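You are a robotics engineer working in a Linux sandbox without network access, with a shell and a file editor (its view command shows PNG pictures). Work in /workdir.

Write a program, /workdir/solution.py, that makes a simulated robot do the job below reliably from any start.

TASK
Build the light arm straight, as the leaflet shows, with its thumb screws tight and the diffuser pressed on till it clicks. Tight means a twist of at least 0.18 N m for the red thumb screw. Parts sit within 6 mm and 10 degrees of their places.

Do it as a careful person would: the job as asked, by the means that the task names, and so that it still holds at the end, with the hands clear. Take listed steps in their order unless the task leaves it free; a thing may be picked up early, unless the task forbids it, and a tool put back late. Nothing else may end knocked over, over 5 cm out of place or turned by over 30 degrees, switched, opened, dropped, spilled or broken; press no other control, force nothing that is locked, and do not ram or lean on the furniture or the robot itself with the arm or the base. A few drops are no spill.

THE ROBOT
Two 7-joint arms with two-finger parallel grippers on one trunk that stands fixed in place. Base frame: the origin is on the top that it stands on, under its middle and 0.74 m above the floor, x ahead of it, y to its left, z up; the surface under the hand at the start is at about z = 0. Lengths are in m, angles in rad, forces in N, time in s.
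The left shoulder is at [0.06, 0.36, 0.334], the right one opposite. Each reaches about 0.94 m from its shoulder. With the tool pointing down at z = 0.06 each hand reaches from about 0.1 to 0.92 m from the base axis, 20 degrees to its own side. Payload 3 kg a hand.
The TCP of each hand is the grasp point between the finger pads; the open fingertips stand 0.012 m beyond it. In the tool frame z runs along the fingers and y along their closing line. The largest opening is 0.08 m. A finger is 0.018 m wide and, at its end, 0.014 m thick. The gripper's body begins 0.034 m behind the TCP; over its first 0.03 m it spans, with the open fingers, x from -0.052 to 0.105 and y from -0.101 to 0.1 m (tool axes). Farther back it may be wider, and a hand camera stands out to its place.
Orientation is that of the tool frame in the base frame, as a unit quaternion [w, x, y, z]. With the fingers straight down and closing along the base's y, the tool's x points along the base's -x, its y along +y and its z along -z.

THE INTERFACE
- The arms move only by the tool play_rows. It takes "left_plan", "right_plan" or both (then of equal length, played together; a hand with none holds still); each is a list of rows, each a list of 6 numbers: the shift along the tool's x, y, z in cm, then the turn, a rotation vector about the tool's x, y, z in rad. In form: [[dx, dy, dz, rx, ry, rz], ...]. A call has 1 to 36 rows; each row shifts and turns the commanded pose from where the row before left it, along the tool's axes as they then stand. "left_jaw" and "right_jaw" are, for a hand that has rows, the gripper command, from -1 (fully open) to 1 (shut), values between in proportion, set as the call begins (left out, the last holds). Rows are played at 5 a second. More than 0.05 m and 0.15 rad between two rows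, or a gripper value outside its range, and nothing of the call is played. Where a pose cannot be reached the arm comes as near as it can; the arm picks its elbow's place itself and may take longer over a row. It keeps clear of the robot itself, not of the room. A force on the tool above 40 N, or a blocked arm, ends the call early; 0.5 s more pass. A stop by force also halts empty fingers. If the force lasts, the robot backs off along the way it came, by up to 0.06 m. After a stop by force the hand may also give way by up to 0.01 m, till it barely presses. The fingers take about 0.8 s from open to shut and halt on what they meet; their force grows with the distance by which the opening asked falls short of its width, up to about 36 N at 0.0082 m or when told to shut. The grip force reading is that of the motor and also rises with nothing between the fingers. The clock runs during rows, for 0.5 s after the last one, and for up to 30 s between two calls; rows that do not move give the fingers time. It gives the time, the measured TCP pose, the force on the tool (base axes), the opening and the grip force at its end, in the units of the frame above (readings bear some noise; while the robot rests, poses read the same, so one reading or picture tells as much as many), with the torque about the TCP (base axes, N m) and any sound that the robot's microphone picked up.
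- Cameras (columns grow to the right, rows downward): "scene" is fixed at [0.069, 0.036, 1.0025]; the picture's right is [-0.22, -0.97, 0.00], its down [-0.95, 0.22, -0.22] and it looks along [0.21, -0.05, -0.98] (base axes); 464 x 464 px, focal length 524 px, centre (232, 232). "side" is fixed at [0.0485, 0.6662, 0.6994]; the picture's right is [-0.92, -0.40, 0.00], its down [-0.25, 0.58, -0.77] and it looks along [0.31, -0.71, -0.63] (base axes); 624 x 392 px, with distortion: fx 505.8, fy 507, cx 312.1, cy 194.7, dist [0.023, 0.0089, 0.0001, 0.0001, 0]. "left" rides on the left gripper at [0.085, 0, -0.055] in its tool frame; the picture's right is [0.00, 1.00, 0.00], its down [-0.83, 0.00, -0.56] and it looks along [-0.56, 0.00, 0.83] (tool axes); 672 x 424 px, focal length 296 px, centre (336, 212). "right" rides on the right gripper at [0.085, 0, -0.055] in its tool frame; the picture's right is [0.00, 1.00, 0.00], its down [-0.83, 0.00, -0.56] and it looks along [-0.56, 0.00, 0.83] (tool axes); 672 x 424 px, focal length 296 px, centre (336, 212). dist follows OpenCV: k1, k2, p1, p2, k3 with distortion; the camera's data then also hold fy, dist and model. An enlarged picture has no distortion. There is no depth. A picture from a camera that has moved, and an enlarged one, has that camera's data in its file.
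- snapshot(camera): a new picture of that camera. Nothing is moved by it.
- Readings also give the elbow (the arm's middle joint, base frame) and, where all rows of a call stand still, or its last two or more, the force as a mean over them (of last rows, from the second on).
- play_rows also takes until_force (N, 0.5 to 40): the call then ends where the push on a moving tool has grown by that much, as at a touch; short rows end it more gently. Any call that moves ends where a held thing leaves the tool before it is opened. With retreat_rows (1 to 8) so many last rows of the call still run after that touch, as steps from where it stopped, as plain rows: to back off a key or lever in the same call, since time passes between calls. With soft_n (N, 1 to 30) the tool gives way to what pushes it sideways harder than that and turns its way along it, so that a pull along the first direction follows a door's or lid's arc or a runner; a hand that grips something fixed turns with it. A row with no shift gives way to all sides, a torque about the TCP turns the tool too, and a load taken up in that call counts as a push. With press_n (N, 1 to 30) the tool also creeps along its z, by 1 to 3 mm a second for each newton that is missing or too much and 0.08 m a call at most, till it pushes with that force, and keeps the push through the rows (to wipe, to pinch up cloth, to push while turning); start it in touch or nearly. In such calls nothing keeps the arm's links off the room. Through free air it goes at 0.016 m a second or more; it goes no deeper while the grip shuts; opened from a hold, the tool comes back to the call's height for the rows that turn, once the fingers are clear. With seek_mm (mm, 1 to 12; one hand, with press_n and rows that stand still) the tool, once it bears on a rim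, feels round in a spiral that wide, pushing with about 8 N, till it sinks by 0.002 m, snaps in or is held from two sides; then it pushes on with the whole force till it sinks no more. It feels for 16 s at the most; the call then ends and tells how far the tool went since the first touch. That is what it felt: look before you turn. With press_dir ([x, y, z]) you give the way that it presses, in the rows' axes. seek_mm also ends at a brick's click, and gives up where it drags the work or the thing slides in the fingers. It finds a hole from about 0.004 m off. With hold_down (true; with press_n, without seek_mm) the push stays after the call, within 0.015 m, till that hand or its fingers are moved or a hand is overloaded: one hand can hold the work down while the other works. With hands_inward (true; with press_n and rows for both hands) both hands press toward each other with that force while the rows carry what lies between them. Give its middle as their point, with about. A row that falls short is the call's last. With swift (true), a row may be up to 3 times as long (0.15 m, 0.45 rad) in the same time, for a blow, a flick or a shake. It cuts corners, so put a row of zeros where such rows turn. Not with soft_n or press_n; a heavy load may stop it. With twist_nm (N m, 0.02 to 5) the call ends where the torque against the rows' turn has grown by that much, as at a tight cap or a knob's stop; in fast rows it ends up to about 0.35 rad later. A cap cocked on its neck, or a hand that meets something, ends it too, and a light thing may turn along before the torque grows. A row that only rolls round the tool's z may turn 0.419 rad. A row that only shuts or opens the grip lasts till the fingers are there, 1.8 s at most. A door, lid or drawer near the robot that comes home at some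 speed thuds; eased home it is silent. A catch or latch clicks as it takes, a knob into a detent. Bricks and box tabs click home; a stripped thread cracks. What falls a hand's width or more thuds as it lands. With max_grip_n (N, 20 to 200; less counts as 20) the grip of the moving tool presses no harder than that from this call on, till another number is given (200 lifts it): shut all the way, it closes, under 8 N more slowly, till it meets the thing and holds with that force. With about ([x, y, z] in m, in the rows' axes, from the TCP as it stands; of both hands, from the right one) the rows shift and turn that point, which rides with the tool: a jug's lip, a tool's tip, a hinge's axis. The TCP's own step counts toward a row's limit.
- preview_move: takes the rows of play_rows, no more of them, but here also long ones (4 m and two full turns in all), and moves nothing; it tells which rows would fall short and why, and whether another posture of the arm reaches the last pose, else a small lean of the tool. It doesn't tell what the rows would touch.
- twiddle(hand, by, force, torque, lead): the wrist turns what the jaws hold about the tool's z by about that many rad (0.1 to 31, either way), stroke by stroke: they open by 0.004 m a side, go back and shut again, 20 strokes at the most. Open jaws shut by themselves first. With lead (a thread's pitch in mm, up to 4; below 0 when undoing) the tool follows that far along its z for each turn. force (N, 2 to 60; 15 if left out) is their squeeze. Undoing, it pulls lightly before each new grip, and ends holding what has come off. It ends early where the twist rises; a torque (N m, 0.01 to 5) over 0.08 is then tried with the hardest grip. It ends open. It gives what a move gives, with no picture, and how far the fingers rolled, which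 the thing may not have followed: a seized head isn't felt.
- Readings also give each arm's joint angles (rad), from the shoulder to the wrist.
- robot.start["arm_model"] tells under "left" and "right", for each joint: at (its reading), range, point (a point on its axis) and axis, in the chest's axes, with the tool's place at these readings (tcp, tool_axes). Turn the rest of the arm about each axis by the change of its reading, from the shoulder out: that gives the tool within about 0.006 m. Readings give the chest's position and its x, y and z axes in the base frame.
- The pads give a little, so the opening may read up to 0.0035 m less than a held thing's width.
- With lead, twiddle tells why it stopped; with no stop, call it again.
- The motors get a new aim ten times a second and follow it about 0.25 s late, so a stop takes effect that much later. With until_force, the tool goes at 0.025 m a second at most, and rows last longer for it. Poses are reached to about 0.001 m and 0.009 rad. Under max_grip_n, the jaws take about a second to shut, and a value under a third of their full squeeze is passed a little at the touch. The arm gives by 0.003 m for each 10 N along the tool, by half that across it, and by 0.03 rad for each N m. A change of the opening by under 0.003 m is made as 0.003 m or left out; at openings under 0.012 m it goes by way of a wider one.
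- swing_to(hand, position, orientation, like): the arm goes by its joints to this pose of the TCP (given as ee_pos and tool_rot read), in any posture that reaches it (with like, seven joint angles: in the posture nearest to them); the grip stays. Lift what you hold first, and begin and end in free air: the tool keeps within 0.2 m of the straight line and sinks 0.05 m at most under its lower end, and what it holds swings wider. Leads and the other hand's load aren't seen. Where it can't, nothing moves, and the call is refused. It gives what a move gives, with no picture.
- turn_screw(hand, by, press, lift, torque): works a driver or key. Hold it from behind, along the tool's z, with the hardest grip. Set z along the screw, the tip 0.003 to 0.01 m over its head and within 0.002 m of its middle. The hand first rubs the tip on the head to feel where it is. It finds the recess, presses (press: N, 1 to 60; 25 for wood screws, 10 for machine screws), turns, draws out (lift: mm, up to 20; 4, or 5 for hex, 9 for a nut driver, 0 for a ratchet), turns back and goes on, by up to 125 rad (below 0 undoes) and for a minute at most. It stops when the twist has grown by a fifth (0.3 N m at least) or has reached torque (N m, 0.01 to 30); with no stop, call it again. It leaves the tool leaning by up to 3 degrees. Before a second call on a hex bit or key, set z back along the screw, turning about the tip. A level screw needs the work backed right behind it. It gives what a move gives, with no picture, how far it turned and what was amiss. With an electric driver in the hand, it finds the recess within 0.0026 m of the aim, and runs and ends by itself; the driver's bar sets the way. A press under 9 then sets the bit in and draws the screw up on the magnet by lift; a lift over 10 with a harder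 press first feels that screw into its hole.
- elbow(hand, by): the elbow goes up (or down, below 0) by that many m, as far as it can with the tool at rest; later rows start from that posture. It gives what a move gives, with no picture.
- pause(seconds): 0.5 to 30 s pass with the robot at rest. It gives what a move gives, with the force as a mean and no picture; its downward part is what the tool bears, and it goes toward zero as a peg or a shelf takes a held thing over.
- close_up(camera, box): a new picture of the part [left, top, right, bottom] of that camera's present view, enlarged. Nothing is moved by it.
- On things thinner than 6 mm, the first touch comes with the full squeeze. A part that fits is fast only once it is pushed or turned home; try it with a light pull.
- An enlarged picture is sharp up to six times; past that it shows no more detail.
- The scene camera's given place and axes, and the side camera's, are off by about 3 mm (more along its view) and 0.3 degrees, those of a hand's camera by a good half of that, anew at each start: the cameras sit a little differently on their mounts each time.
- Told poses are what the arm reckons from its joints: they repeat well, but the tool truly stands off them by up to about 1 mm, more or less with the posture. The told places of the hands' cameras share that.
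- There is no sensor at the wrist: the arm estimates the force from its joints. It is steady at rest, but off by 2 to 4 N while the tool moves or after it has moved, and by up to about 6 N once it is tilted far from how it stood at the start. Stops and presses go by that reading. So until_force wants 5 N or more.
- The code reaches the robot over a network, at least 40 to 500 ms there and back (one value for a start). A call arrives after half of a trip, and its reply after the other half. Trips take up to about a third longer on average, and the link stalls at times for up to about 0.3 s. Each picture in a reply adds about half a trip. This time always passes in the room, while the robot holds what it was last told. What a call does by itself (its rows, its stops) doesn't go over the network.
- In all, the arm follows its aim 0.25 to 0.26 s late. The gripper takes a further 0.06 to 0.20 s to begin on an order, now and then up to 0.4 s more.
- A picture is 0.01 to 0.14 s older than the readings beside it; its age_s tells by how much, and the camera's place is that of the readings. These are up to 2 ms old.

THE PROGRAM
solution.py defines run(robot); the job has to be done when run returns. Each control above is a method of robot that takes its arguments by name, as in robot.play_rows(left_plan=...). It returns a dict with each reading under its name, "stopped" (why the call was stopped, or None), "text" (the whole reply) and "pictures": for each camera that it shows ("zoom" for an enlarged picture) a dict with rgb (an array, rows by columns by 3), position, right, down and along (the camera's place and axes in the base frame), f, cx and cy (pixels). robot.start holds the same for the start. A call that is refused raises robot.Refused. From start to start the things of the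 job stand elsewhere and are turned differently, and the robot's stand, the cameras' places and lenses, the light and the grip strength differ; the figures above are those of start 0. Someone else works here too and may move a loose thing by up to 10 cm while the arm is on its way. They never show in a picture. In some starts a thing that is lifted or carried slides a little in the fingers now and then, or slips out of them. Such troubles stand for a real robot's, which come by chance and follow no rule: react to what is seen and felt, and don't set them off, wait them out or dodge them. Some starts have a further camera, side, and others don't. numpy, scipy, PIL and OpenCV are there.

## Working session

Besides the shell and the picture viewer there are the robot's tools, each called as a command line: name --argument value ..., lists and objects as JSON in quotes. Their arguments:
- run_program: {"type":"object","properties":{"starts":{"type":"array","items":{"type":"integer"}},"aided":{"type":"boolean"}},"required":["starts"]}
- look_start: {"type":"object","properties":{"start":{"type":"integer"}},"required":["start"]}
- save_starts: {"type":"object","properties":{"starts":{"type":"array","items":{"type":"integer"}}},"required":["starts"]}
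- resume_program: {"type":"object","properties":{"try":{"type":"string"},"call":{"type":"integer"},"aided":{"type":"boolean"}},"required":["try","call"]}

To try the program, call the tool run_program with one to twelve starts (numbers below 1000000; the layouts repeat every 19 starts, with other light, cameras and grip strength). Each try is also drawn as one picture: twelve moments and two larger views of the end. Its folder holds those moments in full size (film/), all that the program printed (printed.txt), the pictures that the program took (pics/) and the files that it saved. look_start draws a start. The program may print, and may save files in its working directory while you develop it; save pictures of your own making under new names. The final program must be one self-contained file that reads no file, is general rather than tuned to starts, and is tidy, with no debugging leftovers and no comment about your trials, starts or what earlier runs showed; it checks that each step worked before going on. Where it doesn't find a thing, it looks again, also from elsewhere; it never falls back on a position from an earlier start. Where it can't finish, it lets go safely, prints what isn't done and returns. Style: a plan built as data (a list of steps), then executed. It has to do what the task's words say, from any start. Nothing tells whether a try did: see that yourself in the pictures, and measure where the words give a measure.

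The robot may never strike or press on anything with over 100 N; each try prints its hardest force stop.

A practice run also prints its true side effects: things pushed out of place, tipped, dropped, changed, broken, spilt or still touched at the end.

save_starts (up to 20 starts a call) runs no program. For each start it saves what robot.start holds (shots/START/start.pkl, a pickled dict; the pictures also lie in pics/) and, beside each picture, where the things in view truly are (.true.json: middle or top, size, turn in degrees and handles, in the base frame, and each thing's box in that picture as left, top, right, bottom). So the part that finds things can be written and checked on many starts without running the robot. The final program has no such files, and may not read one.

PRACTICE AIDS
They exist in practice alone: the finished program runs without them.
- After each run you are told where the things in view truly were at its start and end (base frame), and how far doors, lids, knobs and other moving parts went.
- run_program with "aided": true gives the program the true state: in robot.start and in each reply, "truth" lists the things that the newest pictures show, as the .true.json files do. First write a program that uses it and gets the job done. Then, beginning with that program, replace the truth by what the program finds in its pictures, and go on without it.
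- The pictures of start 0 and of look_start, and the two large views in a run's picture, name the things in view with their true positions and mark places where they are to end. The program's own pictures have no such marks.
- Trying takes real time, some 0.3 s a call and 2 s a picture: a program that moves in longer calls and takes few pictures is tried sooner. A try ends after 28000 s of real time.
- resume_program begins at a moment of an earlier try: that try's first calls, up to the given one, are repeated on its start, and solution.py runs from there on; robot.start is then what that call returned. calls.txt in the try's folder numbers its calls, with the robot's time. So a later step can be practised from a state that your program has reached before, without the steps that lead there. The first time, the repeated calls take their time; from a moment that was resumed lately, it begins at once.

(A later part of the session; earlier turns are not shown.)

```bash
cd /workdir; cat src/arms.py src/debug.py
```

```text
# ---------------------------------------------------------------- moving
OTHER = {"left": "right", "right": "left"}
PARKED = {"left": tool_down([0.54, 0.39, 0.35], 0), "right": tool_down([0.54, -0.38, 0.35], 0)}
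HOVER = 0.115
CLUTTER_TOP = 0.06
LEAFLET_TOP = 0.27
EASY_LOW = np.array([-2.7, -1.6, -1.35, 0.25, -2.3, -0.15, -3.5])
EASY_HIGH = np.array([2.7, 1.6, 1.35, 2.92, 2.3, 3.0, 1.93])


class Trouble(Exception):
    """Something did not go as planned."""


class Undone(Trouble):
    """What the step before had put in place is no longer so."""


def way_up(tool):
    """The steepest way that runs along the pads' faces."""
    return unit(UP - tool[:3, 1] * tool[2, 1])


def above(tool):
    return moved(tool, way_up(tool) * max(HOVER - tool[2, 3], 0) / way_up(tool)[2])


def easy(Q, roll):
    """The postures that are clear of the joints' ends, with the elbow up, the wrist not flipped and room to roll."""
    slack = roll * np.eye(7)[6]
    return Q[((Q > EASY_LOW + slack) & (Q < EASY_HIGH - slack)).all(1) & (Q[:, 5] > np.abs(Q[:, 4]) - 1.3)]


def discomfort(Q):
    """What speaks against each posture: joints near their ends, the elbow and wrist far off the arm's plane."""
    slack = np.minimum(Q - JOINT_LOW, JOINT_HIGH - Q)
    return (0.08 / slack).sum(-1) + Q ** 2 @ [0.2, 0, 0.6, 0, 0.25, 0, 0] + 4 * np.maximum(0.25 - Q[..., 5], 0)


class Arms:
    """Moves the arms clear of the room and of each other, and keeps track of them and of what they hold."""

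    def __init__(self, robot, world):
        self.robot, self.world = robot, world
        self.reading, self.heard = dict(robot.start), ""
        self.aim = {hand: self.tool(hand) for hand in HANDS}
        self.held, self.hold, self.gauge = dict.fromkeys(HANDS), dict.fromkeys(HANDS), dict.fromkeys(HANDS)
        self.parked = {hand: min(postures(hand, PARKED[hand]), key=discomfort) for hand in HANDS}
        self.dice, self.failures = np.random.default_rng(0), 0
        self.start_afresh()

    def start_afresh(self):
        """Forgets the postures that were refused and the poses that were not reached."""
        self.refused, self.unreached = {hand: [] for hand in HANDS}, {hand: [] for hand in HANDS}

    def whim(self):
        """A random cost, so that a step that has failed is tried in another way."""
        return 0.5 * min(self.failures, 6) * self.dice.random()

    def tool(self, hand):
        w, x, y, z = self.reading[hand + "_tool_rot"]
        return pose(self.reading[hand + "_ee_pos"], Rotation.from_quat([x, y, z, w]).as_matrix())

    def joints(self, hand):
        return np.array(self.reading[hand + "_joint angles"])

    def opening(self, hand):
        return self.reading[hand + "_gripper_width"]

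    def solids(self, camera):
        """What this camera can see of the arms, as (piece, pose) pairs: of its own hand, only the fingers."""
        return [pair for hand in HANDS for pair in link_solids(hand, self.joints(hand))
                + hand_solids(self.tool(hand), self.opening(hand))[:4 if hand == camera else None]]

    def call(self, control, **arguments):
        reply = getattr(self.robot, control)(**arguments)
        self.reading.update(reply)
        self.heard = " ".join(line for line in reply["text"].splitlines() if line.startswith("heard"))
        for hand in HANDS:
            if thing := self.held[hand]:
                thing.T = self.tool(hand) @ self.hold[hand]
                if self.opening(hand) < MM:
                    self.take(hand, None)
                    self.aim = {side: self.tool(side) for side in HANDS}
                    self.world.forget(thing)
                    self.jaws(hand, 0.02)
                    raise Trouble(f"the {thing.kind.name} slipped out of the {hand} hand")
        return reply

    def take(self, hand, thing):
        """Notes that the hand holds this thing where it now is, or nothing."""
        self.held[hand], self.gauge[hand] = thing, self.opening(hand)
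        self.hold[hand] = inv(self.tool(hand)) @ thing.T if thing else None

    def note_hold(self, thing):
        for hand in HANDS:
            if self.held[hand] is thing:
                self.take(hand, thing)

    def clearance(self, hand, Q, other, with_hand=True):
        """For each posture, the least distance to the room, to the arm itself and to the other arm."""
        frames = link_frames(hand, Q)
        centres = balls(frames)
        chosen = (BALL_LINK >= 3) & (with_hand | (BALL_LINK < 8))
        C, R = centres[:, chosen], BALL_RADIUS[chosen]
        if with_hand and self.held[hand]:
            load = apply(self.hold[hand], self.held[hand].kind.extremes)
            load = np.einsum("nij,bj->nbi", frames[:, 8, :3, :3], load) + frames[:, None, 8, :3, 3]
            C, R = np.concatenate([C, load], 1), np.concatenate([R, np.zeros(load.shape[1])])
        gaps = [box_distance(C, (-0.25, -0.08, 0), (0.03, 0.08, 1.4)), box_distance(C, (0, -0.035, 0), (0.08, 0.035, 0.104)),
                box_distance(C, (-1, 0.66, 0), (2, 2, 1.0))]
        if self.world.leaflet:
            far, right = self.world.room
            gaps += [C[..., 2] - CLUTTER_TOP + 0.012, self.world.leaflet.distance(C), far - C[..., 0], C[..., 1] - right,
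                     box_distance(C, (far - 0.25, -2, 0.73), (2, 2, 2))]
        else:
            gaps += [box_distance(C, (0.42, -1, 0), (2, 1, LEAFLET_TOP)), C[..., 2] - CLUTTER_TOP, C[..., 1] + 0.54,
                     box_distance(C, (0.44, -2, 0.73), (2, 2, 2))]
        least = (np.min(gaps, axis=0) - R).min(1)
        theirs = balls(link_frames(OTHER[hand], other))[0]
        apart = np.linalg.norm(C[:, :, None] - theirs, axis=-1) - R[:, None] - BALL_RADIUS
        outer, inner = BALL_LINK >= 6, BALL_LINK <= 2
        own = (np.linalg.norm(centres[:, outer, None] - centres[:, None, inner], axis=-1)
               - BALL_RADIUS[outer, None] - BALL_RADIUS[inner] - 0.02)
        across = (np.linalg.norm(centres[:, BALL_LINK == 8, None] - theirs[inner], axis=-1)
                  - BALL_RADIUS[BALL_LINK == 8, None] - BALL_RADIUS[inner] - 0.01)
        return np.min([least, apart.min((1, 2)), own.min((1, 2)), across.min((1, 2))], axis=0)

    def postures(self, hand, poses, other=None, alone=False, roll=0.0):
        """Good postures for a hover pose and for close poses that the tool goes on to, and their cost; or None.

        The other arm is taken to stand as given, else to be parked (alone), else to stay where it is.
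        """
        if other is None:
            other = self.parked[OTHER[hand]] if alone else self.joints(OTHER[hand])
        if alone and any(within(gap(poses[-1], T), 0.015, 0.2) for T in self.unreached[hand][-5:]):
            return None
        options = [easy(postures(hand, T), roll) for T in poses]
        if not all(len(Q) for Q in options):
            return None
        chains = [options[-1]]
        for Q in options[-2::-1]:
            chains.insert(0, Q[cKDTree(Q).query(chains[0])[1]])
        chains = np.stack(chains, 1)
        cost = discomfort(chains).mean(1)
        good = np.abs(np.diff(chains, axis=1)).max((1, 2), initial=0) < 0.9
        for q in self.refused[hand]:
            good &= np.abs(chains - q).max(2).min(1) > 0.2
        order = cost + 0.1 * np.linalg.norm(chains[:, 0] - self.joints(hand), axis=1)
        for _ in range(12):
            if not good.any():
                break
            best = np.where(good, order, np.inf).argmin()
            chain = chains[best]
            if (self.clearance(hand, chain[:1], other)[0] > 0.006
                    and self.clearance(hand, chain, other, with_hand=False).min() > 0.012):
                return chain, cost[best]
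            good &= np.abs(chains[:, -1] - chain[-1]).max(1) > 0.25
        return None

    def passable(self, hand, a, b, ends):
        """Whether a swing from posture a to b stays clear. Near the ends of the whole way it may come as close as they do."""
        Q = np.linspace(a, b, int(np.abs(b - a).max() / 0.04) + 3)
        P = link_frames(hand, Q)[:, 8, :3, 3]
        along = unit(P[-1] - P[0])
        astray = np.linalg.norm(P - P[0] - np.clip((P - P[0]) @ along, 0, np.linalg.norm(P[-1] - P[0]))[:, None] * along, axis=1)
        if astray.max() > 0.15 or P[:, 2].min() < min(P[0, 2], P[-1, 2]) - 0.035:
            return False
        needed = np.min([np.minimum(0.025, room - 0.003 + 0.04 * np.linalg.norm(Q - q, axis=1)) for q, room in ends], axis=0)
        other = self.joints(OTHER[hand])
        return all((self.clearance(hand, Q[k::4], other) > needed[k::4]).all() for k in (2, 0, 1, 3)[:len(Q)] if k < len(Q))

    def path(self, hand, goal, detour):
        """Postures through which the arm can swing to the goal, about a detour off the direct way; or None."""
        start = self.joints(hand)
        ends = [(q, self.clearance(hand, q[None], self.joints(OTHER[hand]))[0]) for q in (start, goal)]
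        if not detour and self.passable(hand, start, goal, ends):
            return [goal]
        branches = [[[start]], [[goal]]]
        for attempt in range(400):
            via = start + (goal - start) * self.dice.uniform(0.2, 0.8)
            via = np.clip(via + self.dice.normal(0, 0.06 + detour + 0.003 * attempt, 7), EASY_LOW, EASY_HIGH)
            via[5] = max(via[5], 0.2, abs(via[4]) - 1.2)
            if self.clearance(hand, via[None], self.joints(OTHER[hand]))[0] < 0.025:
                continue
            links = []
            for ways in branches:
                nearest = sorted(ways, key=lambda way: np.linalg.norm(way[-1] - via) + len(way))[:3]
                links.append(next((way for way in nearest if self.passable(hand, way[-1], via, ends)), None))
                if links[-1]:
                    ways.append(links[-1] + [via])
            if all(links):
                return links[0][1:] + [via] + links[1][::-1]
        return None

    def swing_once(self, hand, q, T, halvings=3):
        """Has the robot swing the arm to posture q, which has the tool at T. False if it refuses even in short stretches."""
        x, y, z, w = Rotation.from_matrix(T[:3, :3]).as_quat().tolist()
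        try:
            reply = self.call("swing_to", hand=hand, position=T[:3, 3].tolist(), orientation=[w, x, y, z], like=q.tolist())
        except self.robot.Refused:
            half = (self.joints(hand) + q) / 2
            return (halvings > 0 and self.swing_once(hand, half, tool_at(hand, half), halvings - 1)
                    and self.swing_once(hand, q, T, halvings - 1))
        self.aim[hand] = self.tool(hand) if reply["stopped"] else T
        if reply["stopped"]:
            raise Trouble(f"the {hand} arm was stopped: {reply['stopped']}")
        return True

    def swing(self, hand, q, T):
        """Takes the arm through free air to posture q, which has the tool at T. False if there is no way."""
        for detour in (0, 0.05, 0.25):
            way = self.path(hand, q, detour)
            if way is None:
                return False
            if all(self.swing_once(hand, via, tool_at(hand, via)) for via in way[:-1]) and self.swing_once(hand, q, T):
                return True
        return False

    def go(self, hand, poses, roll=0.0):
        """Takes the tool to the first pose, in a posture from which it can go on to the others. False if it can't."""
        if self.tool(hand)[2, 3] < HOVER - 0.02:
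            self.line(hand, above(self.tool(hand)), step=0.012)
        for _ in range(3):
            found = self.postures(hand, poses, roll=roll)
            if found is None:
                break
            first = found[0][0], poses[0]
            if self.swing(hand, *first) or self.swing(hand, self.parked[hand], PARKED[hand]) and self.swing(hand, *first):
                rows = rows_through(poses, 0.03)
                if not rows or "every row is in reach" in self.robot.preview_move(**{hand + "_plan": rows})["text"]:
                    return True
            self.refused[hand].append(found[0][-1])
        self.unreached[hand].append(poses[-1])
        return False

    def line(self, hand, T, step=0.025, via=(), **options):
        """Moves the tool straight to T. True if something stopped it on the way."""
        reply = self.call("play_rows", **{hand + "_plan": rows_through([self.aim[hand], *via, T], step)}, **options)
        short = bool(reply["stopped"]) or gap(self.tool(hand), T)[0] > 0.008
        self.aim[hand] = self.tool(hand) if short else T
        return short

    def shift(self, hand, by, step=0.025, **options):
        return self.line(hand, moved(self.aim[hand], by), step, **options)

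    def settle(self, hand, T, away=None, slack=0.45 * MM):
        """Comes to T anew till the tool reads T. The arm passes over small steps, so each try starts a little way off."""
        aim, away = T, -T[:3, 2] if away is None else away
        for _ in range(4):
            if within(gap(self.tool(hand), T), slack, 20 * slack):
                return
            if self.line(hand, aim, via=[moved(aim, 2.5 * MM * away)]):
                raise Trouble(f"the {hand} hand met something")
            aim = moved(aim, (T - self.tool(hand))[:3, 3] / 2)

    def jaws(self, hand, opening, **options):
        command = float(np.clip(1 - opening / 0.04, -1, 1))
        return self.call("play_rows", **{hand + "_plan": [[0.0] * 6], hand + "_jaw": command}, **options)

    def park(self, hand):
        if gap(self.tool(hand), PARKED[hand])[0] > 0.01 and not self.go(hand, [PARKED[hand]]):
            raise Trouble(f"the {hand} arm finds no way to its parking place")

    def use(self, hand):
        self.park(OTHER[hand])


def rows_between(A, B, step):
    distance, angle = gap(A, B)
    count = int(np.clip(np.ceil(max(distance / step, angle / 0.1)), 1, 36))
    swivel = rotvec(A[:3, :3].T @ B[:3, :3]) / count
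    stride = A[:3, :3].T @ (B[:3, 3] - A[:3, 3]) / count
    return [[*(100 * rot(-k * swivel) @ stride).tolist(), *swivel.tolist()] for k in range(count)]


def rows_through(poses, step):
    return [row for a, b in zip(poses, poses[1:]) for row in rows_between(a, b, step)]


# ================================================================ development add-on (not part of the final program)
import pickle as _pk, time as _time, sys as _sys
np.set_printoptions(precision=4, suppress=True, linewidth=170)
_LOG = open("log.txt", "w")
_N = dict(view=0, call=0)
def log(*a):
    print(*a, file=_LOG, flush=True)
def desc(T):
    return '%s yaw %.2f up %s' % (np.round(T[:3, 3] * 1000, 2), np.degrees(yaw_of(T)), np.round(T[2, :3], 3))
_call = Arms.call
def _logged_call(self, control, **k):
    t0 = _time.time()
    try:
        r = _call(self, control, **k)
    except self.robot.Refused as e:
        log('   REFUSED', control, {a: np.round(b, 3) if a in ('position', 'like') else b for a, b in k.items() if 'plan' not in a}, str(e)[:200]); raise
    h = k.get('hand') or ('left' if 'left_plan' in k else 'right')
    opt = {a: (len(b) if 'plan' in a else b) for a, b in k.items() if a not in ('position', 'orientation', 'like', 'hand')}
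    log('  %6.1f %s %s %s -> %s F%s w %.4f gf %.0f' % (r['time_s'], control, h, opt, np.round(np.array(r[h + '_ee_pos']) * 1000, 1), r[h + '_contact_force'], r[h + '_gripper_width'], r[h + '_gripper_force']),
        ('q%s' % np.round(r[h + '_joint angles'], 2)) if control == 'swing_to' else '', '(%.1fs)' % (_time.time() - t0))
    known = ('hardest press', 'stops so far', 'time_s', 'left_', 'right_', 'chest', 'left joints', 'right joints')
    for l in r['text'].split('\n'):
        if l and not l.startswith(known): log('         >>', l[:260])
    if r['stopped']: log('         stopped:', r['stopped'])
    return r
Arms.call = _logged_call
_view = Eyes.view
def _logged_view(self, camera, points=None, border=0.0):
    v = _view(self, camera, points, border)
    _N['view'] += 1; v.number = _N['view']
    w = self.world
    pic = dict(v.picture); pic['rgb'] = cv2.imencode('.png', pic['rgb'])[1]
    _pk.dump(dict(picture=pic, camera=v.camera, grey=v.grey, name=camera, error=self.error[camera],
                  reading={k: x for k, x in self.arms.reading.items() if k not in ('pictures', 'arm_model')},
                  board=w.board and w.board.T, leaflet=w.leaflet and w.leaflet.T,
                  built=[(t.kind.name, t.T) for t in w.built], knobs=[[p.corners for p in t.kind.layers.get("red", ())] if t.kind is not SCREW else [] for t in w.built], loose=[(t.kind.name, t.T) for t in w.loose]), open('v%03d.pkl' % v.number, 'wb'))
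    log('  view %d %s f %.0f' % (v.number, camera, v.f))
    return v
Eyes.view = _logged_view
def _wrap(cls, name, before=None, after=None):
    old = getattr(cls, name)
    def new(self, *a, **k):
        t0 = _time.process_time()
        if before: log(before(self, *a, **k))
        r = old(self, *a, **k)
        if after: log(after(self, r, *a, **k), '[%.1fs cpu]' % (_time.process_time() - t0))
        return r
    setattr(cls, name, new)
def _vd(v):
    if not v: return 'None'
    return '%s tool %s z %s y %s lean %.0f open %.0f cost %.2f | grasp %s z %s w %.1f' % (v.hand, np.round(v.tool[:3, 3] * 1000, 1), np.round(v.tool[:3, 2], 2), np.round(v.tool[:3, 1], 2), np.degrees(lean_of(v.tool)), v.opening * 1000, v.cost, np.round(v.grasp.tool[:3, 3] * 1000, 1), np.round(v.grasp.tool[:3, 2], 2), v.grasp.width * 1000)
_last = {}
_bf = best_fit
def best_fit(view, kind, guesses, *terms, **k):
    r = _bf(view, kind, guesses, *terms, **k); first = _last.get('view') != getattr(view, 'number', 0)
    if first or r[1] > _last['share']: _last.update(share=r[1], guess=guesses[0] if first else _last['guess'], n=len(guesses), T=r[0], terms=terms[1:], view=getattr(view, 'number', 0))
    return r
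def _fd(t):
    d = _last['T'] @ inv(_last['guess']); m = apply(_last['guess'], t.kind.middle)
    _pk.dump(dict(kind=t.kind.name, **_last), open('f%03d.pkl' % _N['view'], 'wb'))
    return '%s share %.2f (%d) %s moved %s %.1fdeg' % (t.kind.name, _last['share'], _last['n'], desc(t.T), np.round((apply(d, m) - m) * 1000, 2), np.degrees(gap(d, np.eye(4))[1]))
def _hd(s, h): return 'hold %s axis %s' % (np.round(s.arms.hold[h][:3, 3] * 1000, 2), np.round(s.arms.hold[h][:3, 2], 3))
_id = World.identify
def _ident(self, view, maps, kind, *a):
    r = _id(self, view, maps, kind, *a); log('     identify', kind.name, '%.2f' % r[0], desc(r[1]) if r[1] is not None else None)
    if r[1] is not None: _pk.dump(dict(kind=kind.name, T=r[1], share=r[0]), open('f%03d.pkl' % _N['view'], 'wb'))
    return r
World.identify = _ident
_wrap(Eyes, 'refit', after=lambda s, r, h, t, *a, **k: 'REFIT %s %s' % (r, _fd(t)))
_wrap(Eyes, 'see_held', after=lambda s, r, h: 'HELD %s %s %s' % (r, _fd(s.arms.held[h]), _hd(s, h)))
_wrap(Eyes, 'see_offered', after=lambda s, r, h, t: 'OFFERED %s %s' % (r, _fd(t)))
_wrap(Eyes, 'calibrate', after=lambda s, r, h: 'CALIBRATED %s %s %s' % (h, np.round(s.error[h][:3, 3] * 1000, 2), np.round(rotvec(s.error[h][:3, :3]) * 1000, 1)))
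_wrap(Eyes, 'measure_grip', after=lambda s, r, c: 'GRIP %s leaflet %s scene error %s' % (desc(s.world.built[0].T), desc(s.world.leaflet.T), desc(s.error['scene'])))
_wrap(Eyes, 'survey', before=lambda s: 'SURVEY', after=lambda s, r: 'SURVEYED ' + '; '.join('%s %s%s' % (t.kind.name.split()[1], np.round(t.middle * 1000), '*' * t.inspected) for t in s.world.loose))
_wrap(Eyes, 'inspect', before=lambda s, t: 'INSPECT %s %s' % (t.kind.name, desc(t.T)), after=lambda s, r, t: 'INSPECTED')
_wrap(Planner, 'picking', after=lambda s, r, t, g: 'PICKING %s %s: %s' % (t.kind.name, 'goal' if g else 'aside', _vd(r)))
_wrap(Planner, 'setting_aside', after=lambda s, r, *a: 'ASIDE %s' % _vd(r))
_wrap(Planner, 'meeting', after=lambda s, r, g, a, b: 'MEETING %s %d spread %.0f %s' % (g, len(r), np.degrees(np.arccos(np.clip(a.tool[:3, 2] @ b.tool[:3, 2], -1, 1))), r and np.round(r[0][:3, 2], 2)))
_wrap(Handler, 'fetch', after=lambda s, r, t, g: 'FETCHED %s' % _vd(r))
_wrap(Builder, 'misfit', after=lambda s, r, b, p: '     misfit %.2f mm %.2f deg' % (r[0] * 1000, np.degrees(r[1])))
_print = print
def print(*a, **k):
    _print(*a, **k)
    if 'file' not in k: log('=====', *a)
_wrap(Planner, 'dragging', after=lambda s, r, t: 'DRAGGING %s %s %s' % (t.kind.name, r and _vd(r[0]), r and np.round(r[1] * 1000)))
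```

```bash
cd /workdir; cat src/eyes.py; cat src/grasps.py
```

```text
# ---------------------------------------------------------------- looking
FLAT = dict(shift=(0.02, 0.02, 0.1 * MM), tilt=(0.001, 0.001, 0.1))
TABLE_HALVES = [np.array([[x, side * y, 0] for x in (0.1, 0.58) for y in (-0.06, 0.42)]) for side in (1, -1)]
LOOKOUTS = [(hand, tool_down([x, side * y, 0.3], side * heading)) for x, y, heading in (
    (0.35, 0.12, 0), (0.3, 0.0, -1.6), (0.35, 0.36, 0), (0.3, 0.05, 3.1), (0.36, 0.3, 1.6))
    for hand, side in (("left", 1), ("right", -1))]


def slides(T, tool):
    """Poses that a thing may have slid to from T between the pads."""
    return [tool @ pose([x, 0, z]) @ turn(y=angle) @ inv(tool) @ T
            for x, z, angle in product((-6 * MM, 0, 6 * MM), (0, 5 * MM), (-0.3, 0, 0.3))]


class Eyes:
    """Finds and measures things with the cameras, allowing for how each one really sits on its mount."""

    def __init__(self, robot, arms, world):
        self.robot, self.arms, self.world = robot, arms, world
        self.lens, self.told, self.grey = {}, {}, {}
        self.error = {camera: np.eye(4) for camera in ("scene",) + HANDS}

    def carrier(self, camera):
        return np.eye(4) if camera == "scene" else self.arms.tool(camera)

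    def expected(self, camera, carrier):
        """The geometry of the camera's whole view with its hand at that pose."""
        return View(self.lens[camera], carrier @ self.error[camera] @ self.told[camera], self.grey[camera])

    def hiders(self, camera, *without):
        return self.world.solids(without) + self.arms.solids(camera)

    def view(self, camera, points=None, border=0.0):
        """A new picture, enlarged to show these points with a border round them."""
        self.arms.call("pause", seconds=0.5)
        if camera not in self.lens:
            picture = self.lens[camera] = self.robot.snapshot(camera=camera)["pictures"][camera]
            self.told[camera] = inv(self.carrier(camera)) @ camera_pose(picture)
            self.grey[camera] = np.full(3, np.median(picture["rgb"]))
        whole = self.expected(camera, self.carrier(camera))
        size = np.array(whole.shape[::-1])
        low, span = np.zeros(2), size
        if points is not None:
            uv = whole.project(points)
            extent = np.ptp(uv, axis=0) + 2 * border / abs(whole.pixel(points.mean(0)))
            span = size * np.clip((extent / size).max(), 1 / 6, 1)
            low = np.clip((uv.min(0) + uv.max(0) - span) / 2, 0, size - span)
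        box = np.round([*low, *(low + span)]).astype(int).tolist()
        picture = self.robot.close_up(camera=camera, box=box)["pictures"]["zoom"]
        told = self.told[camera]
        view = View(picture, camera_pose(picture) @ inv(told) @ self.error[camera] @ told, self.grey[camera])
        if self.world.leaflet:
            bare = view.mask(self.world.board.solids) & ~view.mask(self.hiders(camera), 5)
            if bare.mean() > 0.15:
                self.grey[camera] = np.median(picture["rgb"][bare], axis=0)
        return View(picture, view.camera, self.grey[camera])

    def calibrate(self, hand):
        """Learns from the pads of its open hand where a camera really sits."""
        self.arms.jaws(hand, 0.08)
        kind = pads(self.arms.opening(hand))
        for heading in (0, 0.8, -0.8):
            if not self.arms.go(hand, [tool_down(PARKED[hand][:3, 3] - [0.12, 0, 0.02], heading)]):
                continue
            view = self.view(hand, apply(self.arms.tool(hand), kind.corners), 8 * MM)
            T = self.arms.tool(hand)
            for reach in (7 * MM, 3 * MM):
                T, share = fit(view, kind, T, (), reach, (3 * MM,) * 3, (0.001,) * 3)
            if share > 0.5:
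                self.error[hand] = inv(T) @ self.arms.tool(hand) @ self.error[hand]
                return self.arms.park(hand)
        raise Trouble(f"the {hand} camera does not see its fingers")

    def find_board(self):
        """Finds the board, which carries the grip and the screw holder, and the leaflet behind it."""
        for camera in ("scene", "scene") + HANDS:
            if camera != "scene":
                self.arms.use(camera)
                self.arms.go(camera, [tool_down([0.32, 0, 0.42], 0)])
            view = self.view(camera, np.vstack(TABLE_HALVES) if camera == "scene" else None)
            hiders = self.arms.solids(camera)
            plate = find_plate(view, (0.24, 0.54), (0.2, 0.5), np.radians(np.arange(-6, 7, 2)))
            T = moved(plate @ turn(z=-np.pi / 2) @ pose(-BOARD.middle * [1, 1, 0]), BOARD_TOP * UP)
            self.grey[camera] = np.median(view.picture["rgb"][view.mask(Thing(BOARD, T).solids)], axis=0)
            view = View(view.picture, view.camera, self.grey[camera])
            T, share = fit(view, BOARD, T, hiders, 8 * MM, **FLAT)
            foot = find_plate(view, (0.06, 0.42), plate[0, 3] + np.array([0.15, 0.3]), np.radians(np.arange(-12, 13, 2)))
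            foot, foot_share = fit(view, LEAFLET, foot @ pose([-0.03, 0, 0]), hiders, 10 * MM, **FLAT)
            if share > 0.4 and foot_share > 0.15:
                self.world.set_board(T)
                self.world.built, self.world.leaflet = [Thing(GRIP, T)], Thing(LEAFLET, foot)
                return camera
        raise Trouble("the board and the leaflet are not to be seen")

    def measure_grip(self, camera):
        """Measures the grip from close by, and makes the camera that found the board agree."""
        world, grip = self.world, self.world.built[0]
        for hand, heading in (("left", 0), ("left", -1.5), ("right", 0), ("right", 1.5)):
            self.arms.use(hand)
            if not self.arms.go(hand, [tool_down(grip.middle * [1, 1, 0] + [-0.02, 0, HOVER], heading)]):
                continue
            view = self.view(hand, grip.points, 15 * MM)
            T = grip.T
            for reach in (12 * MM, 6 * MM, 2 * MM):
                T, share = fit(view, GRIP, T, self.hiders(hand, grip), reach, (0.02, 0.02, 0.5 * MM), (0.002, 0.002, 0.1))
            if share > 0.5:
                level = pose([*T[:2, 3], BOARD_TOP]) @ turn(z=yaw_of(T))
                change = level @ inv(grip.T)
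                if camera == "scene":
                    self.error[camera] = change @ self.error[camera]
                grip.T, world.leaflet.T = T, change @ world.leaflet.T
                return world.set_board(level)
        raise Trouble("the hand grip is not in its cradle")

    def survey(self):
        """Brings the loose things up to date, from above and, for any that are missing, with the hands' cameras."""
        world = self.world
        for hand in HANDS:
            self.arms.park(hand)
        held = [thing for thing in world.loose if thing in self.arms.held.values()]
        known, world.loose = [thing for thing in world.loose if thing not in held], list(held)
        for half in TABLE_HALVES:
            world.search(self.view("scene", half), self.hiders("scene"))
        for old in known[:]:
            for i, new in enumerate(world.loose):
                if new.kind is old.kind and new not in held and old.distance(new.points).max() < 7 * MM:
                    world.loose[i] = old if old.inspected else new
                    known.remove(old)
                    break
        for old in known:
            if world.missing(old.kind):
                world.loose.append(old)
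        for hand, tool in LOOKOUTS:
            if any(world.missing(kind) for kind in PARTS) and not self.arms.held[hand]:
                self.arms.use(hand)
                if self.arms.go(hand, [tool]):
                    world.search(self.view(hand), self.hiders(hand))

    def recognise(self, hand, thing):
        """Finds out anew how a loose thing lies, if the hand's camera sees it near where it was."""
        view = self.view(hand, thing.points, 15 * MM)
        hiders = self.hiders(hand, thing)
        maps = self.world.maps(view, hiders)
        score, T = self.world.identify(view, maps, thing.kind, view.project(thing.middle), hiders, [thing.T])
        if score >= SURE:
            thing.T, thing.inspected = T, True
        return score >= SURE

    def vantages(self, thing):
        """Hands and tool poses for a look at a thing, best first: unhidden, in an easy posture, from a telling side."""
        options, points = [], thing.points[::9]
        others = self.world.solids([thing])
        length = thing.T[:3, 2 if thing.kind is SCREW else 0] * (thing.kind is not DIFFUSER)
        slant = 0.8 if thing.kind is SCREW else 0
        for heading in np.arange(12) * np.pi / 6:
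            way = np.array([np.cos(heading), np.sin(heading), 0])
            for ahead, cost in ((0.04, 0), (0, 0.3), (0.08, 0.7), (-0.04, 1)):
                tool = tool_down(thing.middle * [1, 1, 0] - ahead * way + (HOVER + 0.005) * UP, heading)
                view = self.expected("left", tool)
                cost += 6 * hidden(view, points, in_the_way(view, thing.kind, thing.T, others), 2 * MM).mean()
                cost += 2 * (abs(way @ length) - slant) ** 2 + self.arms.whim()
                options += [(cost + found[1], hand, tool) for hand in HANDS
                            if not self.arms.held[hand] and (found := self.arms.postures(hand, [tool], alone=True))]
        return [option[1:] for option in sorted(options, key=lambda option: option[0])]

    def inspect(self, thing):
        """Measures a loose thing and its near neighbours from close by."""
        tried = []
        for hand, tool in self.vantages(thing):
            if len(tried) == 2:
                break
            if any(gap(tool, other)[1] < 0.8 for other in tried):
                continue
            self.arms.use(hand)
            if not self.arms.go(hand, [tool]):
                continue
            if self.recognise(hand, thing):
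                whole = self.expected(hand, tool)
                for other in self.world.loose:
                    if (not other.inspected and thing.distance(other.points).min() < 0.04
                            and whole.shows(whole.project(other.points)).all()):
                        self.recognise(hand, other)
                return
            tried.append(tool)
        self.world.forget(thing)
        raise Trouble(f"the {thing.kind.name} is no longer where it was")

    def refit(self, hand, thing, reach=3 * MM, tilt=(0.004, 0.004, 0.03)):
        """Measures a thing whose pose is nearly known. False if it is not there."""
        view = self.view(hand, thing.points, 2 * reach)
        terms = self.hiders(hand, thing), reach, (reach, reach, reach / 3), tilt
        jointed = thing in self.world.built
        T, share = best_fit(view, thing.kind, [thing.T], *terms, jointed=jointed)
        if share < 0.78:
            beside = [moved(thing.T, reach * np.array([np.cos(a), np.sin(a), 0])) for a in np.arange(6) * np.pi / 3]
            second = best_fit(view, thing.kind, beside, *terms, jointed=jointed)
            T, share = max((T, share + 0.05), second, key=lambda pair: pair[1])
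        if share > 0.45:
            thing.T = T
            self.arms.note_hold(thing)
        return share > 0.45

    def see_held(self, hand):
        """Measures how a thing sits in the hand. False if it can't be made out."""
        thing, tool = self.arms.held[hand], self.arms.tool(hand)
        view = self.view(hand, thing.points, 10 * MM)
        if abs(self.arms.opening(hand) - self.arms.gauge[hand]) > 3.5 * MM:
            return False
        spindle = thing.kind is SCREW and abs(thing.T[:3, 2] @ tool[:3, 1]) < 0.7
        axes = frame((0, 0, 0), thing.T[:3, 2], np.cross(tool[:3, 1], thing.T[:3, 2])) if spindle else tool
        terms = self.arms.solids(hand), 4 * MM, (4 * MM, MM, 4 * MM), (0.02, 0.2, 0.3 if spindle else 0.02), axes[:3, :3]
        T, share = best_fit(view, thing.kind, [thing.T], *terms)
        if share < 0.65:
            T, share = max((T, share + 0.1), best_fit(view, thing.kind, slides(thing.T, tool), *terms), key=lambda pair: pair[1])
        if share > 0.4:
            thing.T = T
            self.arms.note_hold(thing)
        return share > 0.4

    def see_offered(self, hand, thing):
        """Measures where the thing that the other hand holds is, as this hand reckons it. False if it isn't there."""
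        view = self.view(hand, thing.points, 8 * MM)
        terms = self.arms.solids(hand), 5 * MM, (2 * MM,) * 3, (0.02, 0.02, 0.3 if thing.kind is SCREW else 0.02)
        T, share = best_fit(view, thing.kind, [thing.T], *terms, thing.T[:3, :3])
        if share < 0.65:
            T, share = best_fit(view, thing.kind, slides(thing.T, self.arms.tool(OTHER[hand])), *terms, thing.T[:3, :3])
        if share > 0.4:
            thing.T = T
            self.arms.note_hold(thing)
        return share > 0.4


# ---------------------------------------------------------------- grasps
MOST_LEAN = 0.8
LEAST_SPREAD = 1.53
WIDE, NARROW = 14 * MM, 7 * MM
STEP_BACK = pose([0, 0, -0.06])
FINGERTIP = 13.5 * MM
DETOUR = {"direct": 0.0, "hand over": 1.5, "set aside": 5.0}


@dataclass(eq=False)
class Grasp:
    """The tool's pose in the frame of a thing that it holds, and the width between the pads."""
    tool: np.ndarray
    width: float
    cost: float = 0.0


@dataclass
class Visit:
    """A pose for a hand close to the table, with the opening that it has room for."""
    hand: str
    tool: np.ndarray
    opening: float
    cost: float
    grasp: Grasp


@dataclass
class Goal:
    """The poses at which a thing may be put, and how far the tool may lean there."""
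    poses: list
    lean: float


def lean_of(tool):
    return np.arccos(np.clip(-tool[2, 2], -1, 1))


def strain(grasp, tool):
    return grasp.cost + 2 * lean_of(tool) ** 2


def carried(tool, thing, before):
    """A tool pose that was meant for a thing as it lay before, for the thing as it lies now."""
    now = frame(thing.T[:3, 3], thing.T[:3, 2], before[:3, 0]) if thing.kind in (SCREW, DIFFUSER) else thing.T
    return now @ inv(before) @ tool


def spun(T, count=12):
    return [T @ turn(z=k * 2 * np.pi / count) for k in range(count)]


def pinches(kind, up):
    """Where a thing can be pinched: middle (mm), closing line, width (mm), how far past the TCP the middle lies (mm), cost."""
    level = np.arctan2(up[1], up[0]) + np.pi / 2
    all_round = [np.array([np.cos(a), np.sin(a), 0]) for a in level + np.arange(6) * np.pi / 6]
    if kind is SCREW:
        for across in all_round if abs(up[2]) > 0.9 else all_round[:1]:
            yield (0, 0, -6), across, 25.4, (7, 3, 9.5), 0
            for z in (-24, -26, -22):
                yield (0, 0, z), across, 10, (4, 6, 8), 0.1 * abs(z + 24)
        yield (0, 0, -6), UP, 12, (18.5,), 0
    elif kind is DIFFUSER:
        for across in all_round:
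            yield (0, 0, 5.6), across, 48, (8.2, 6.5, 10.5), 0
    elif kind is LAMP:
        for a in np.radians([0, -25, 25, -50, 50]):
            yield (0, 0, 7), np.array([np.sin(a), np.cos(a), 0]), 46, (7.3, 9.5, 13.3), 0.3 * abs(a)
        yield (-36, 0, 12.5), np.array([0, 1, 0]), 16, (6, 9), 0.6
    else:
        for x in np.array([0, -0.5, 0.5, -1, 1]) * (kind.fork / MM - 18):
            yield (x, 0, 8.75), np.array([0, 1, 0]), 15.4, (6, 8.5, 11.5), 0.015 * abs(x)
            yield (x, 0, 8.75), UP, 17.5, (7, 9), 0.015 * abs(x)


def grasps(kind, up, least_spread=0.0, most_spread=MOST_LEAN):
    """The grasps on a thing that come at it within these angles of a direction in its frame."""
    for middle, closing, width, depths, cost in pinches(kind, up):
        first = -UP if abs(closing[2]) < 0.5 else unit(up[2] * UP - up + 1e-6)
        for angle in np.radians(np.arange(0, 360, 10)):
            z = rot(closing * angle) @ first
            if least_spread <= np.arccos(np.clip(-z @ up, -1, 1)) <= most_spread:
                for side in (1, -1):
                    for rank, depth in enumerate(depths):
                        tool = frame((np.array(middle) - depth * z) * MM, z, np.cross(side * closing, z))
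                        knob_hidden = kind is SCREW and tool[2, 0] < -0.5 and middle[2] < -KNOB / MM
                        yield Grasp(tool, width * MM, cost + 0.15 * rank + 0.8 * knob_hidden)


def clears_itself(kind, grasp):
    return hand_distance(grasp.tool, grasp.width + 4 * MM, kind.points) > 1.4 * MM


def passes(tool, opening, thing):
    """Whether the hand gets down to this pose without touching the thing that it has come for."""
    return all(hand_distance(moved(tool, height * way_up(tool)), opening, thing.points) > MM
               for height in np.arange(0, 25, 4) * MM)


def hands_fit(a, b):
    """Whether two hands have room to hold a thing with these grasps at once."""
    return all(hand_distance(one.tool, one.width + spare, hand_points(other.tool, other.width + spare)) > 2 * MM
               and hand_distance(one.tool, one.width, apply(other.tool, BODY_POINTS)) > 8 * MM
               for one, other in ((a, b), (b, a)) for spare in (0, WIDE))


class Planner:
    """Works out how to take, pass on and put down things."""

    def __init__(self, arms, world):
        self.arms, self.world = arms, world

    def room(self, tool, opening, without):
        """How near the hand comes to the ground, and to other things, on its way down to this pose."""
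        world = self.world
        others = np.vstack([thing.points for thing in world.things(without) if thing not in self.arms.held.values()])
        P = hand_points(tool, opening)
        ground = (P[:, 2] - world.ground(P, 2 * MM)).min()
        least = min(world.leaflet.distance(P).min() - 2 * MM, world.mounts.distance(P).min() - 4 * MM)
        for height in (0, 8 * MM, 16 * MM, 28 * MM, 40 * MM):
            if min(ground, least) > 0:
                least = min(least, hand_distance(moved(tool, height * way_up(tool)), opening, others))
        return ground, least

    def visits(self, hands, tool, grasp, thing):
        """The ways in which these hands can come to a pose from above."""
        for spare, cost in ((WIDE, 0), (NARROW, 0.4)):
            ground, least = self.room(tool, grasp.width + spare, [thing])
            if ground > 1.2 * MM and least > (4 if cost == 0 else 1.5) * MM:
                cost += strain(grasp, tool) + (2 * MM / least) ** 2 + (1 * MM / ground) ** 2
                return [Visit(hand, tool, grasp.width + spare, cost + 0.5 * found[1] + self.arms.whim(), grasp) for hand in hands
                        if (found := self.arms.postures(hand, [above(tool), tool], alone=True))]
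        return []

    def placing(self, hands, thing, grasp, goal, enough=7):
        """The best way to bring a thing that is held so to its goal, or None."""
        found = []
        for tool in sorted((T @ grasp.tool for T in goal.poses), key=lambda tool: tool[0, 0]):
            if lean_of(tool) <= goal.lean and len(found) < enough:
                found += self.visits(hands, tool, grasp, thing)
        return min(found, key=lambda visit: visit.cost, default=None)

    def taking_over(self, giver, thing, grasp, goal):
        """The grasp with which the other hand can take a held thing over and bring it to its goal, or None."""
        up = goal.poses[0][2, :3]
        options = [other for other in grasps(thing.kind, -grasp.tool[:3, 2], LEAST_SPREAD, np.pi)
                   if -other.tool[:3, 2] @ up >= np.cos(goal.lean)
                   and (thing.kind.fork or abs(other.tool[:3, 1] @ grasp.tool[:3, 1]) > 0.95)]
        for other in sorted(options, key=lambda other: other.cost + 3 * np.arccos(min(1, -other.tool[:3, 2] @ up))):
            if (hands_fit(grasp, other) and clears_itself(thing.kind, other)
                    and self.placing([OTHER[giver]], thing, other, goal, 1)):
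                return other
        return None

    def onward(self, visit, thing, goal, route):
        """What it costs to go on from a pick by this route, or None."""
        if route == "direct":
            place = self.placing([visit.hand], thing, visit.grasp, goal, 2)
            return place and place.cost
        if route == "hand over":
            other = self.taking_over(visit.hand, thing, visit.grasp, goal)
            if not (other and self.meeting(visit.hand, visit.grasp, other)):
                return None
            return 0.5 + other.cost + 3 * lean_of(goal.poses[0] @ other.tool)
        return 0.5

    def picking(self, thing, goal):
        """The best way to pick a thing up, in view of what is to become of it; or None."""
        up, options = thing.T[2, :3], []
        for grasp in grasps(thing.kind, up):
            slope = np.arcsin(grasp.tool[:3, 1] @ up)
            for righted in (0, slope / 2, slope) if thing.kind is SCREW and 0.1 < abs(slope) < 0.4 else (0,):
                options.append((Grasp(grasp.tool, grasp.width, grasp.cost + 4 * abs(righted)),
                                thing.T @ grasp.tool @ turn(x=righted)))
        options.sort(key=lambda option: strain(*option))
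        best, least, visits = None, np.inf, {}
        for route, detour in DETOUR.items() if goal else [("set aside", 0)]:
            rated = 0
            for grasp, tool in options:
                if strain(grasp, tool) + detour + 0.9 > least or rated >= 12:
                    break
                lean = goal and lean_of(goal.poses[0] @ grasp.tool)
                if route == "direct" and lean > goal.lean or route == "hand over" and lean < LEAST_SPREAD - goal.lean:
                    continue
                if grasp not in visits:
                    free = clears_itself(thing.kind, grasp) and passes(tool, grasp.width + WIDE, thing)
                    found = self.visits(HANDS, tool, grasp, thing) if free else []
                    visits[grasp] = [visit for visit in found if passes(tool, visit.opening, thing)]
                for visit in visits[grasp]:
                    if (rest := self.onward(visit, thing, goal, route)) is not None:
                        rated += 1
                        if visit.cost + detour + rest < least:
                            best, least = visit, visit.cost + detour + rest
        return best

    def dragging(self, thing):
        """How shut fingers can bear on a thing's top and draw it into the open: a visit and a shift; or None."""
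        world, P, options = self.world, thing.points + 2 * MM * UP, []
        around = world.things([thing]) + [world.mounts, world.leaflet]
        spot = apply(thing.T, [0, 0, -30 * MM if thing.kind is SCREW else 8 * MM])
        spot[2] = thing.points[np.linalg.norm((P - spot)[:, :2], axis=1) < 8 * MM, 2].max() + FINGERTIP

        def space(shift, others):
            return min(other.distance(P + shift).min() for other in others)

        shut, tightest = Grasp(np.eye(4), 0), min(space(0, around + [world.board]), MM) - 0.5 * MM
        for heading, length in product(np.arange(12) * np.pi / 6, (0.03, 0.06)):
            way = np.array([np.cos(heading), np.sin(heading), 0])
            if any(space(part * length * way, around + [world.board]) < tightest for part in np.linspace(0.2, 1, 5)):
                continue
            gain = 40 * min(space(length * way, around), 0.06)
            for tool in [T for lean in (0, 0.3, 0.6) for T in spun(frame(spot, -UP - np.tan(lean) * way, way), 4)]:
                if passes(moved(tool, MM * UP), 0, thing):
                    options += [(visit.cost - gain, visit, length * way) for visit in self.visits(HANDS, tool, shut, thing)
                                if self.visits([visit.hand], moved(tool, length * way), shut, thing)]
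        return min(options, key=lambda option: option[0])[1:] if options else None

    def meeting(self, giver, grasp, other):
        """Poses for the giving hand at which the other one can take over, best first."""
        a, b = grasp.tool[:3, 2], other.tool[:3, 2]
        downs = [unit(a + b)] if a @ b > -0.875 else [side * unit(np.cross(grasp.tool[:3, 1], a - b)) for side in (1, -1)]
        headings = (np.pi / 2 if giver == "left" else -np.pi / 2) + np.radians([0, -25, 25, -50, 50])
        options = []
        for down, height, heading, bias in product(downs, (0.15, 0.22), headings, (0, -0.3, 0.3)):
            between = frame((grasp.tool[:3, 3] + other.tool[:3, 3]) / 2, down, a - b)
            T = tool_down([self.world.board.middle[0], 0, height], heading) @ turn(y=bias) @ inv(between)
            give, take = T @ grasp.tool, T @ other.tool
            first = self.arms.postures(giver, [give], alone=True)
            second = first and self.arms.postures(OTHER[giver], [take @ STEP_BACK, take], other=first[0][0])
            if second:
                options.append((first[1] + second[1] + 10 * height + self.arms.whim(), give))
        return [give for _, give in sorted(options, key=lambda option: option[0])]

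    def free_places(self, thing):
        """Places on even ground, away from other things, from the leaflet and from where the light arm grows."""
        world, radius = self.world, thing.kind.radius
        P = np.mgrid[0.18:0.46:0.015, -0.33:0.33:0.015, 0:1].reshape(3, -1).T
        line = apply(world.board.T, np.linspace([0, 0, 0], [0.23, 0, 0], 24))
        others = np.vstack([other.points[::5] for other in world.things([thing])])
        free = np.minimum(cKDTree(others[:, :2]).query(P[:, :2])[0], cKDTree(line[:, :2]).query(P[:, :2])[0] - 0.025) - radius
        good = (np.abs(world.inside_board(P)) > radius + 4 * MM) & (world.leaflet.distance(P) > 0.12) & (free > 0.012)
        merit = np.minimum(free, 0.04) - 0.07 * np.linalg.norm(P - [0.29, 0, 0], axis=1) - 0.3 * np.maximum(0.25 - P[:, 0], 0)
        P[:, 2] = world.ground(P)
        places = []
        for p in P[good][np.argsort(-merit[good])]:
            if all(np.linalg.norm(p - q) > 0.04 for q in places):
                places.append(p)
        return places

    def setting_aside(self, hand, thing, grasp):
        """How to put a held thing on a free place, lying as nearly as it will by itself as the hand allows; or None."""
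        up, ups = -grasp.tool[:3, 2], thing.kind.ups
        if thing.kind is SCREW:
            side = up + 0.1 * grasp.tool[:3, 0]
            ups = apply(turn(z=np.arctan2(side[1], side[0])), ups[:3])
        nearest = max(ups, key=lambda axis: axis @ up)
        lean = np.arccos(min(1, nearest @ up))
        for angle in min(lean, MOST_LEAN - 0.02), min(lean, MOST_LEAN) / 2, 0:
            axis = rot(unit(np.cross(up, nearest)) * angle) @ up
            goals = [Goal([thing.kind.lying(axis, yaw, place) for yaw in np.arange(8) * np.pi / 4], MOST_LEAN)
                     for place in self.free_places(thing)[:6]]
            found = [(visit.cost + 0.2 * rank, visit) for rank, goal in enumerate(goals)
                     if (visit := self.placing([hand], thing, grasp, goal, 8))]
            if found:
                return min(found, key=lambda pair: pair[0])[1]
        return None
```

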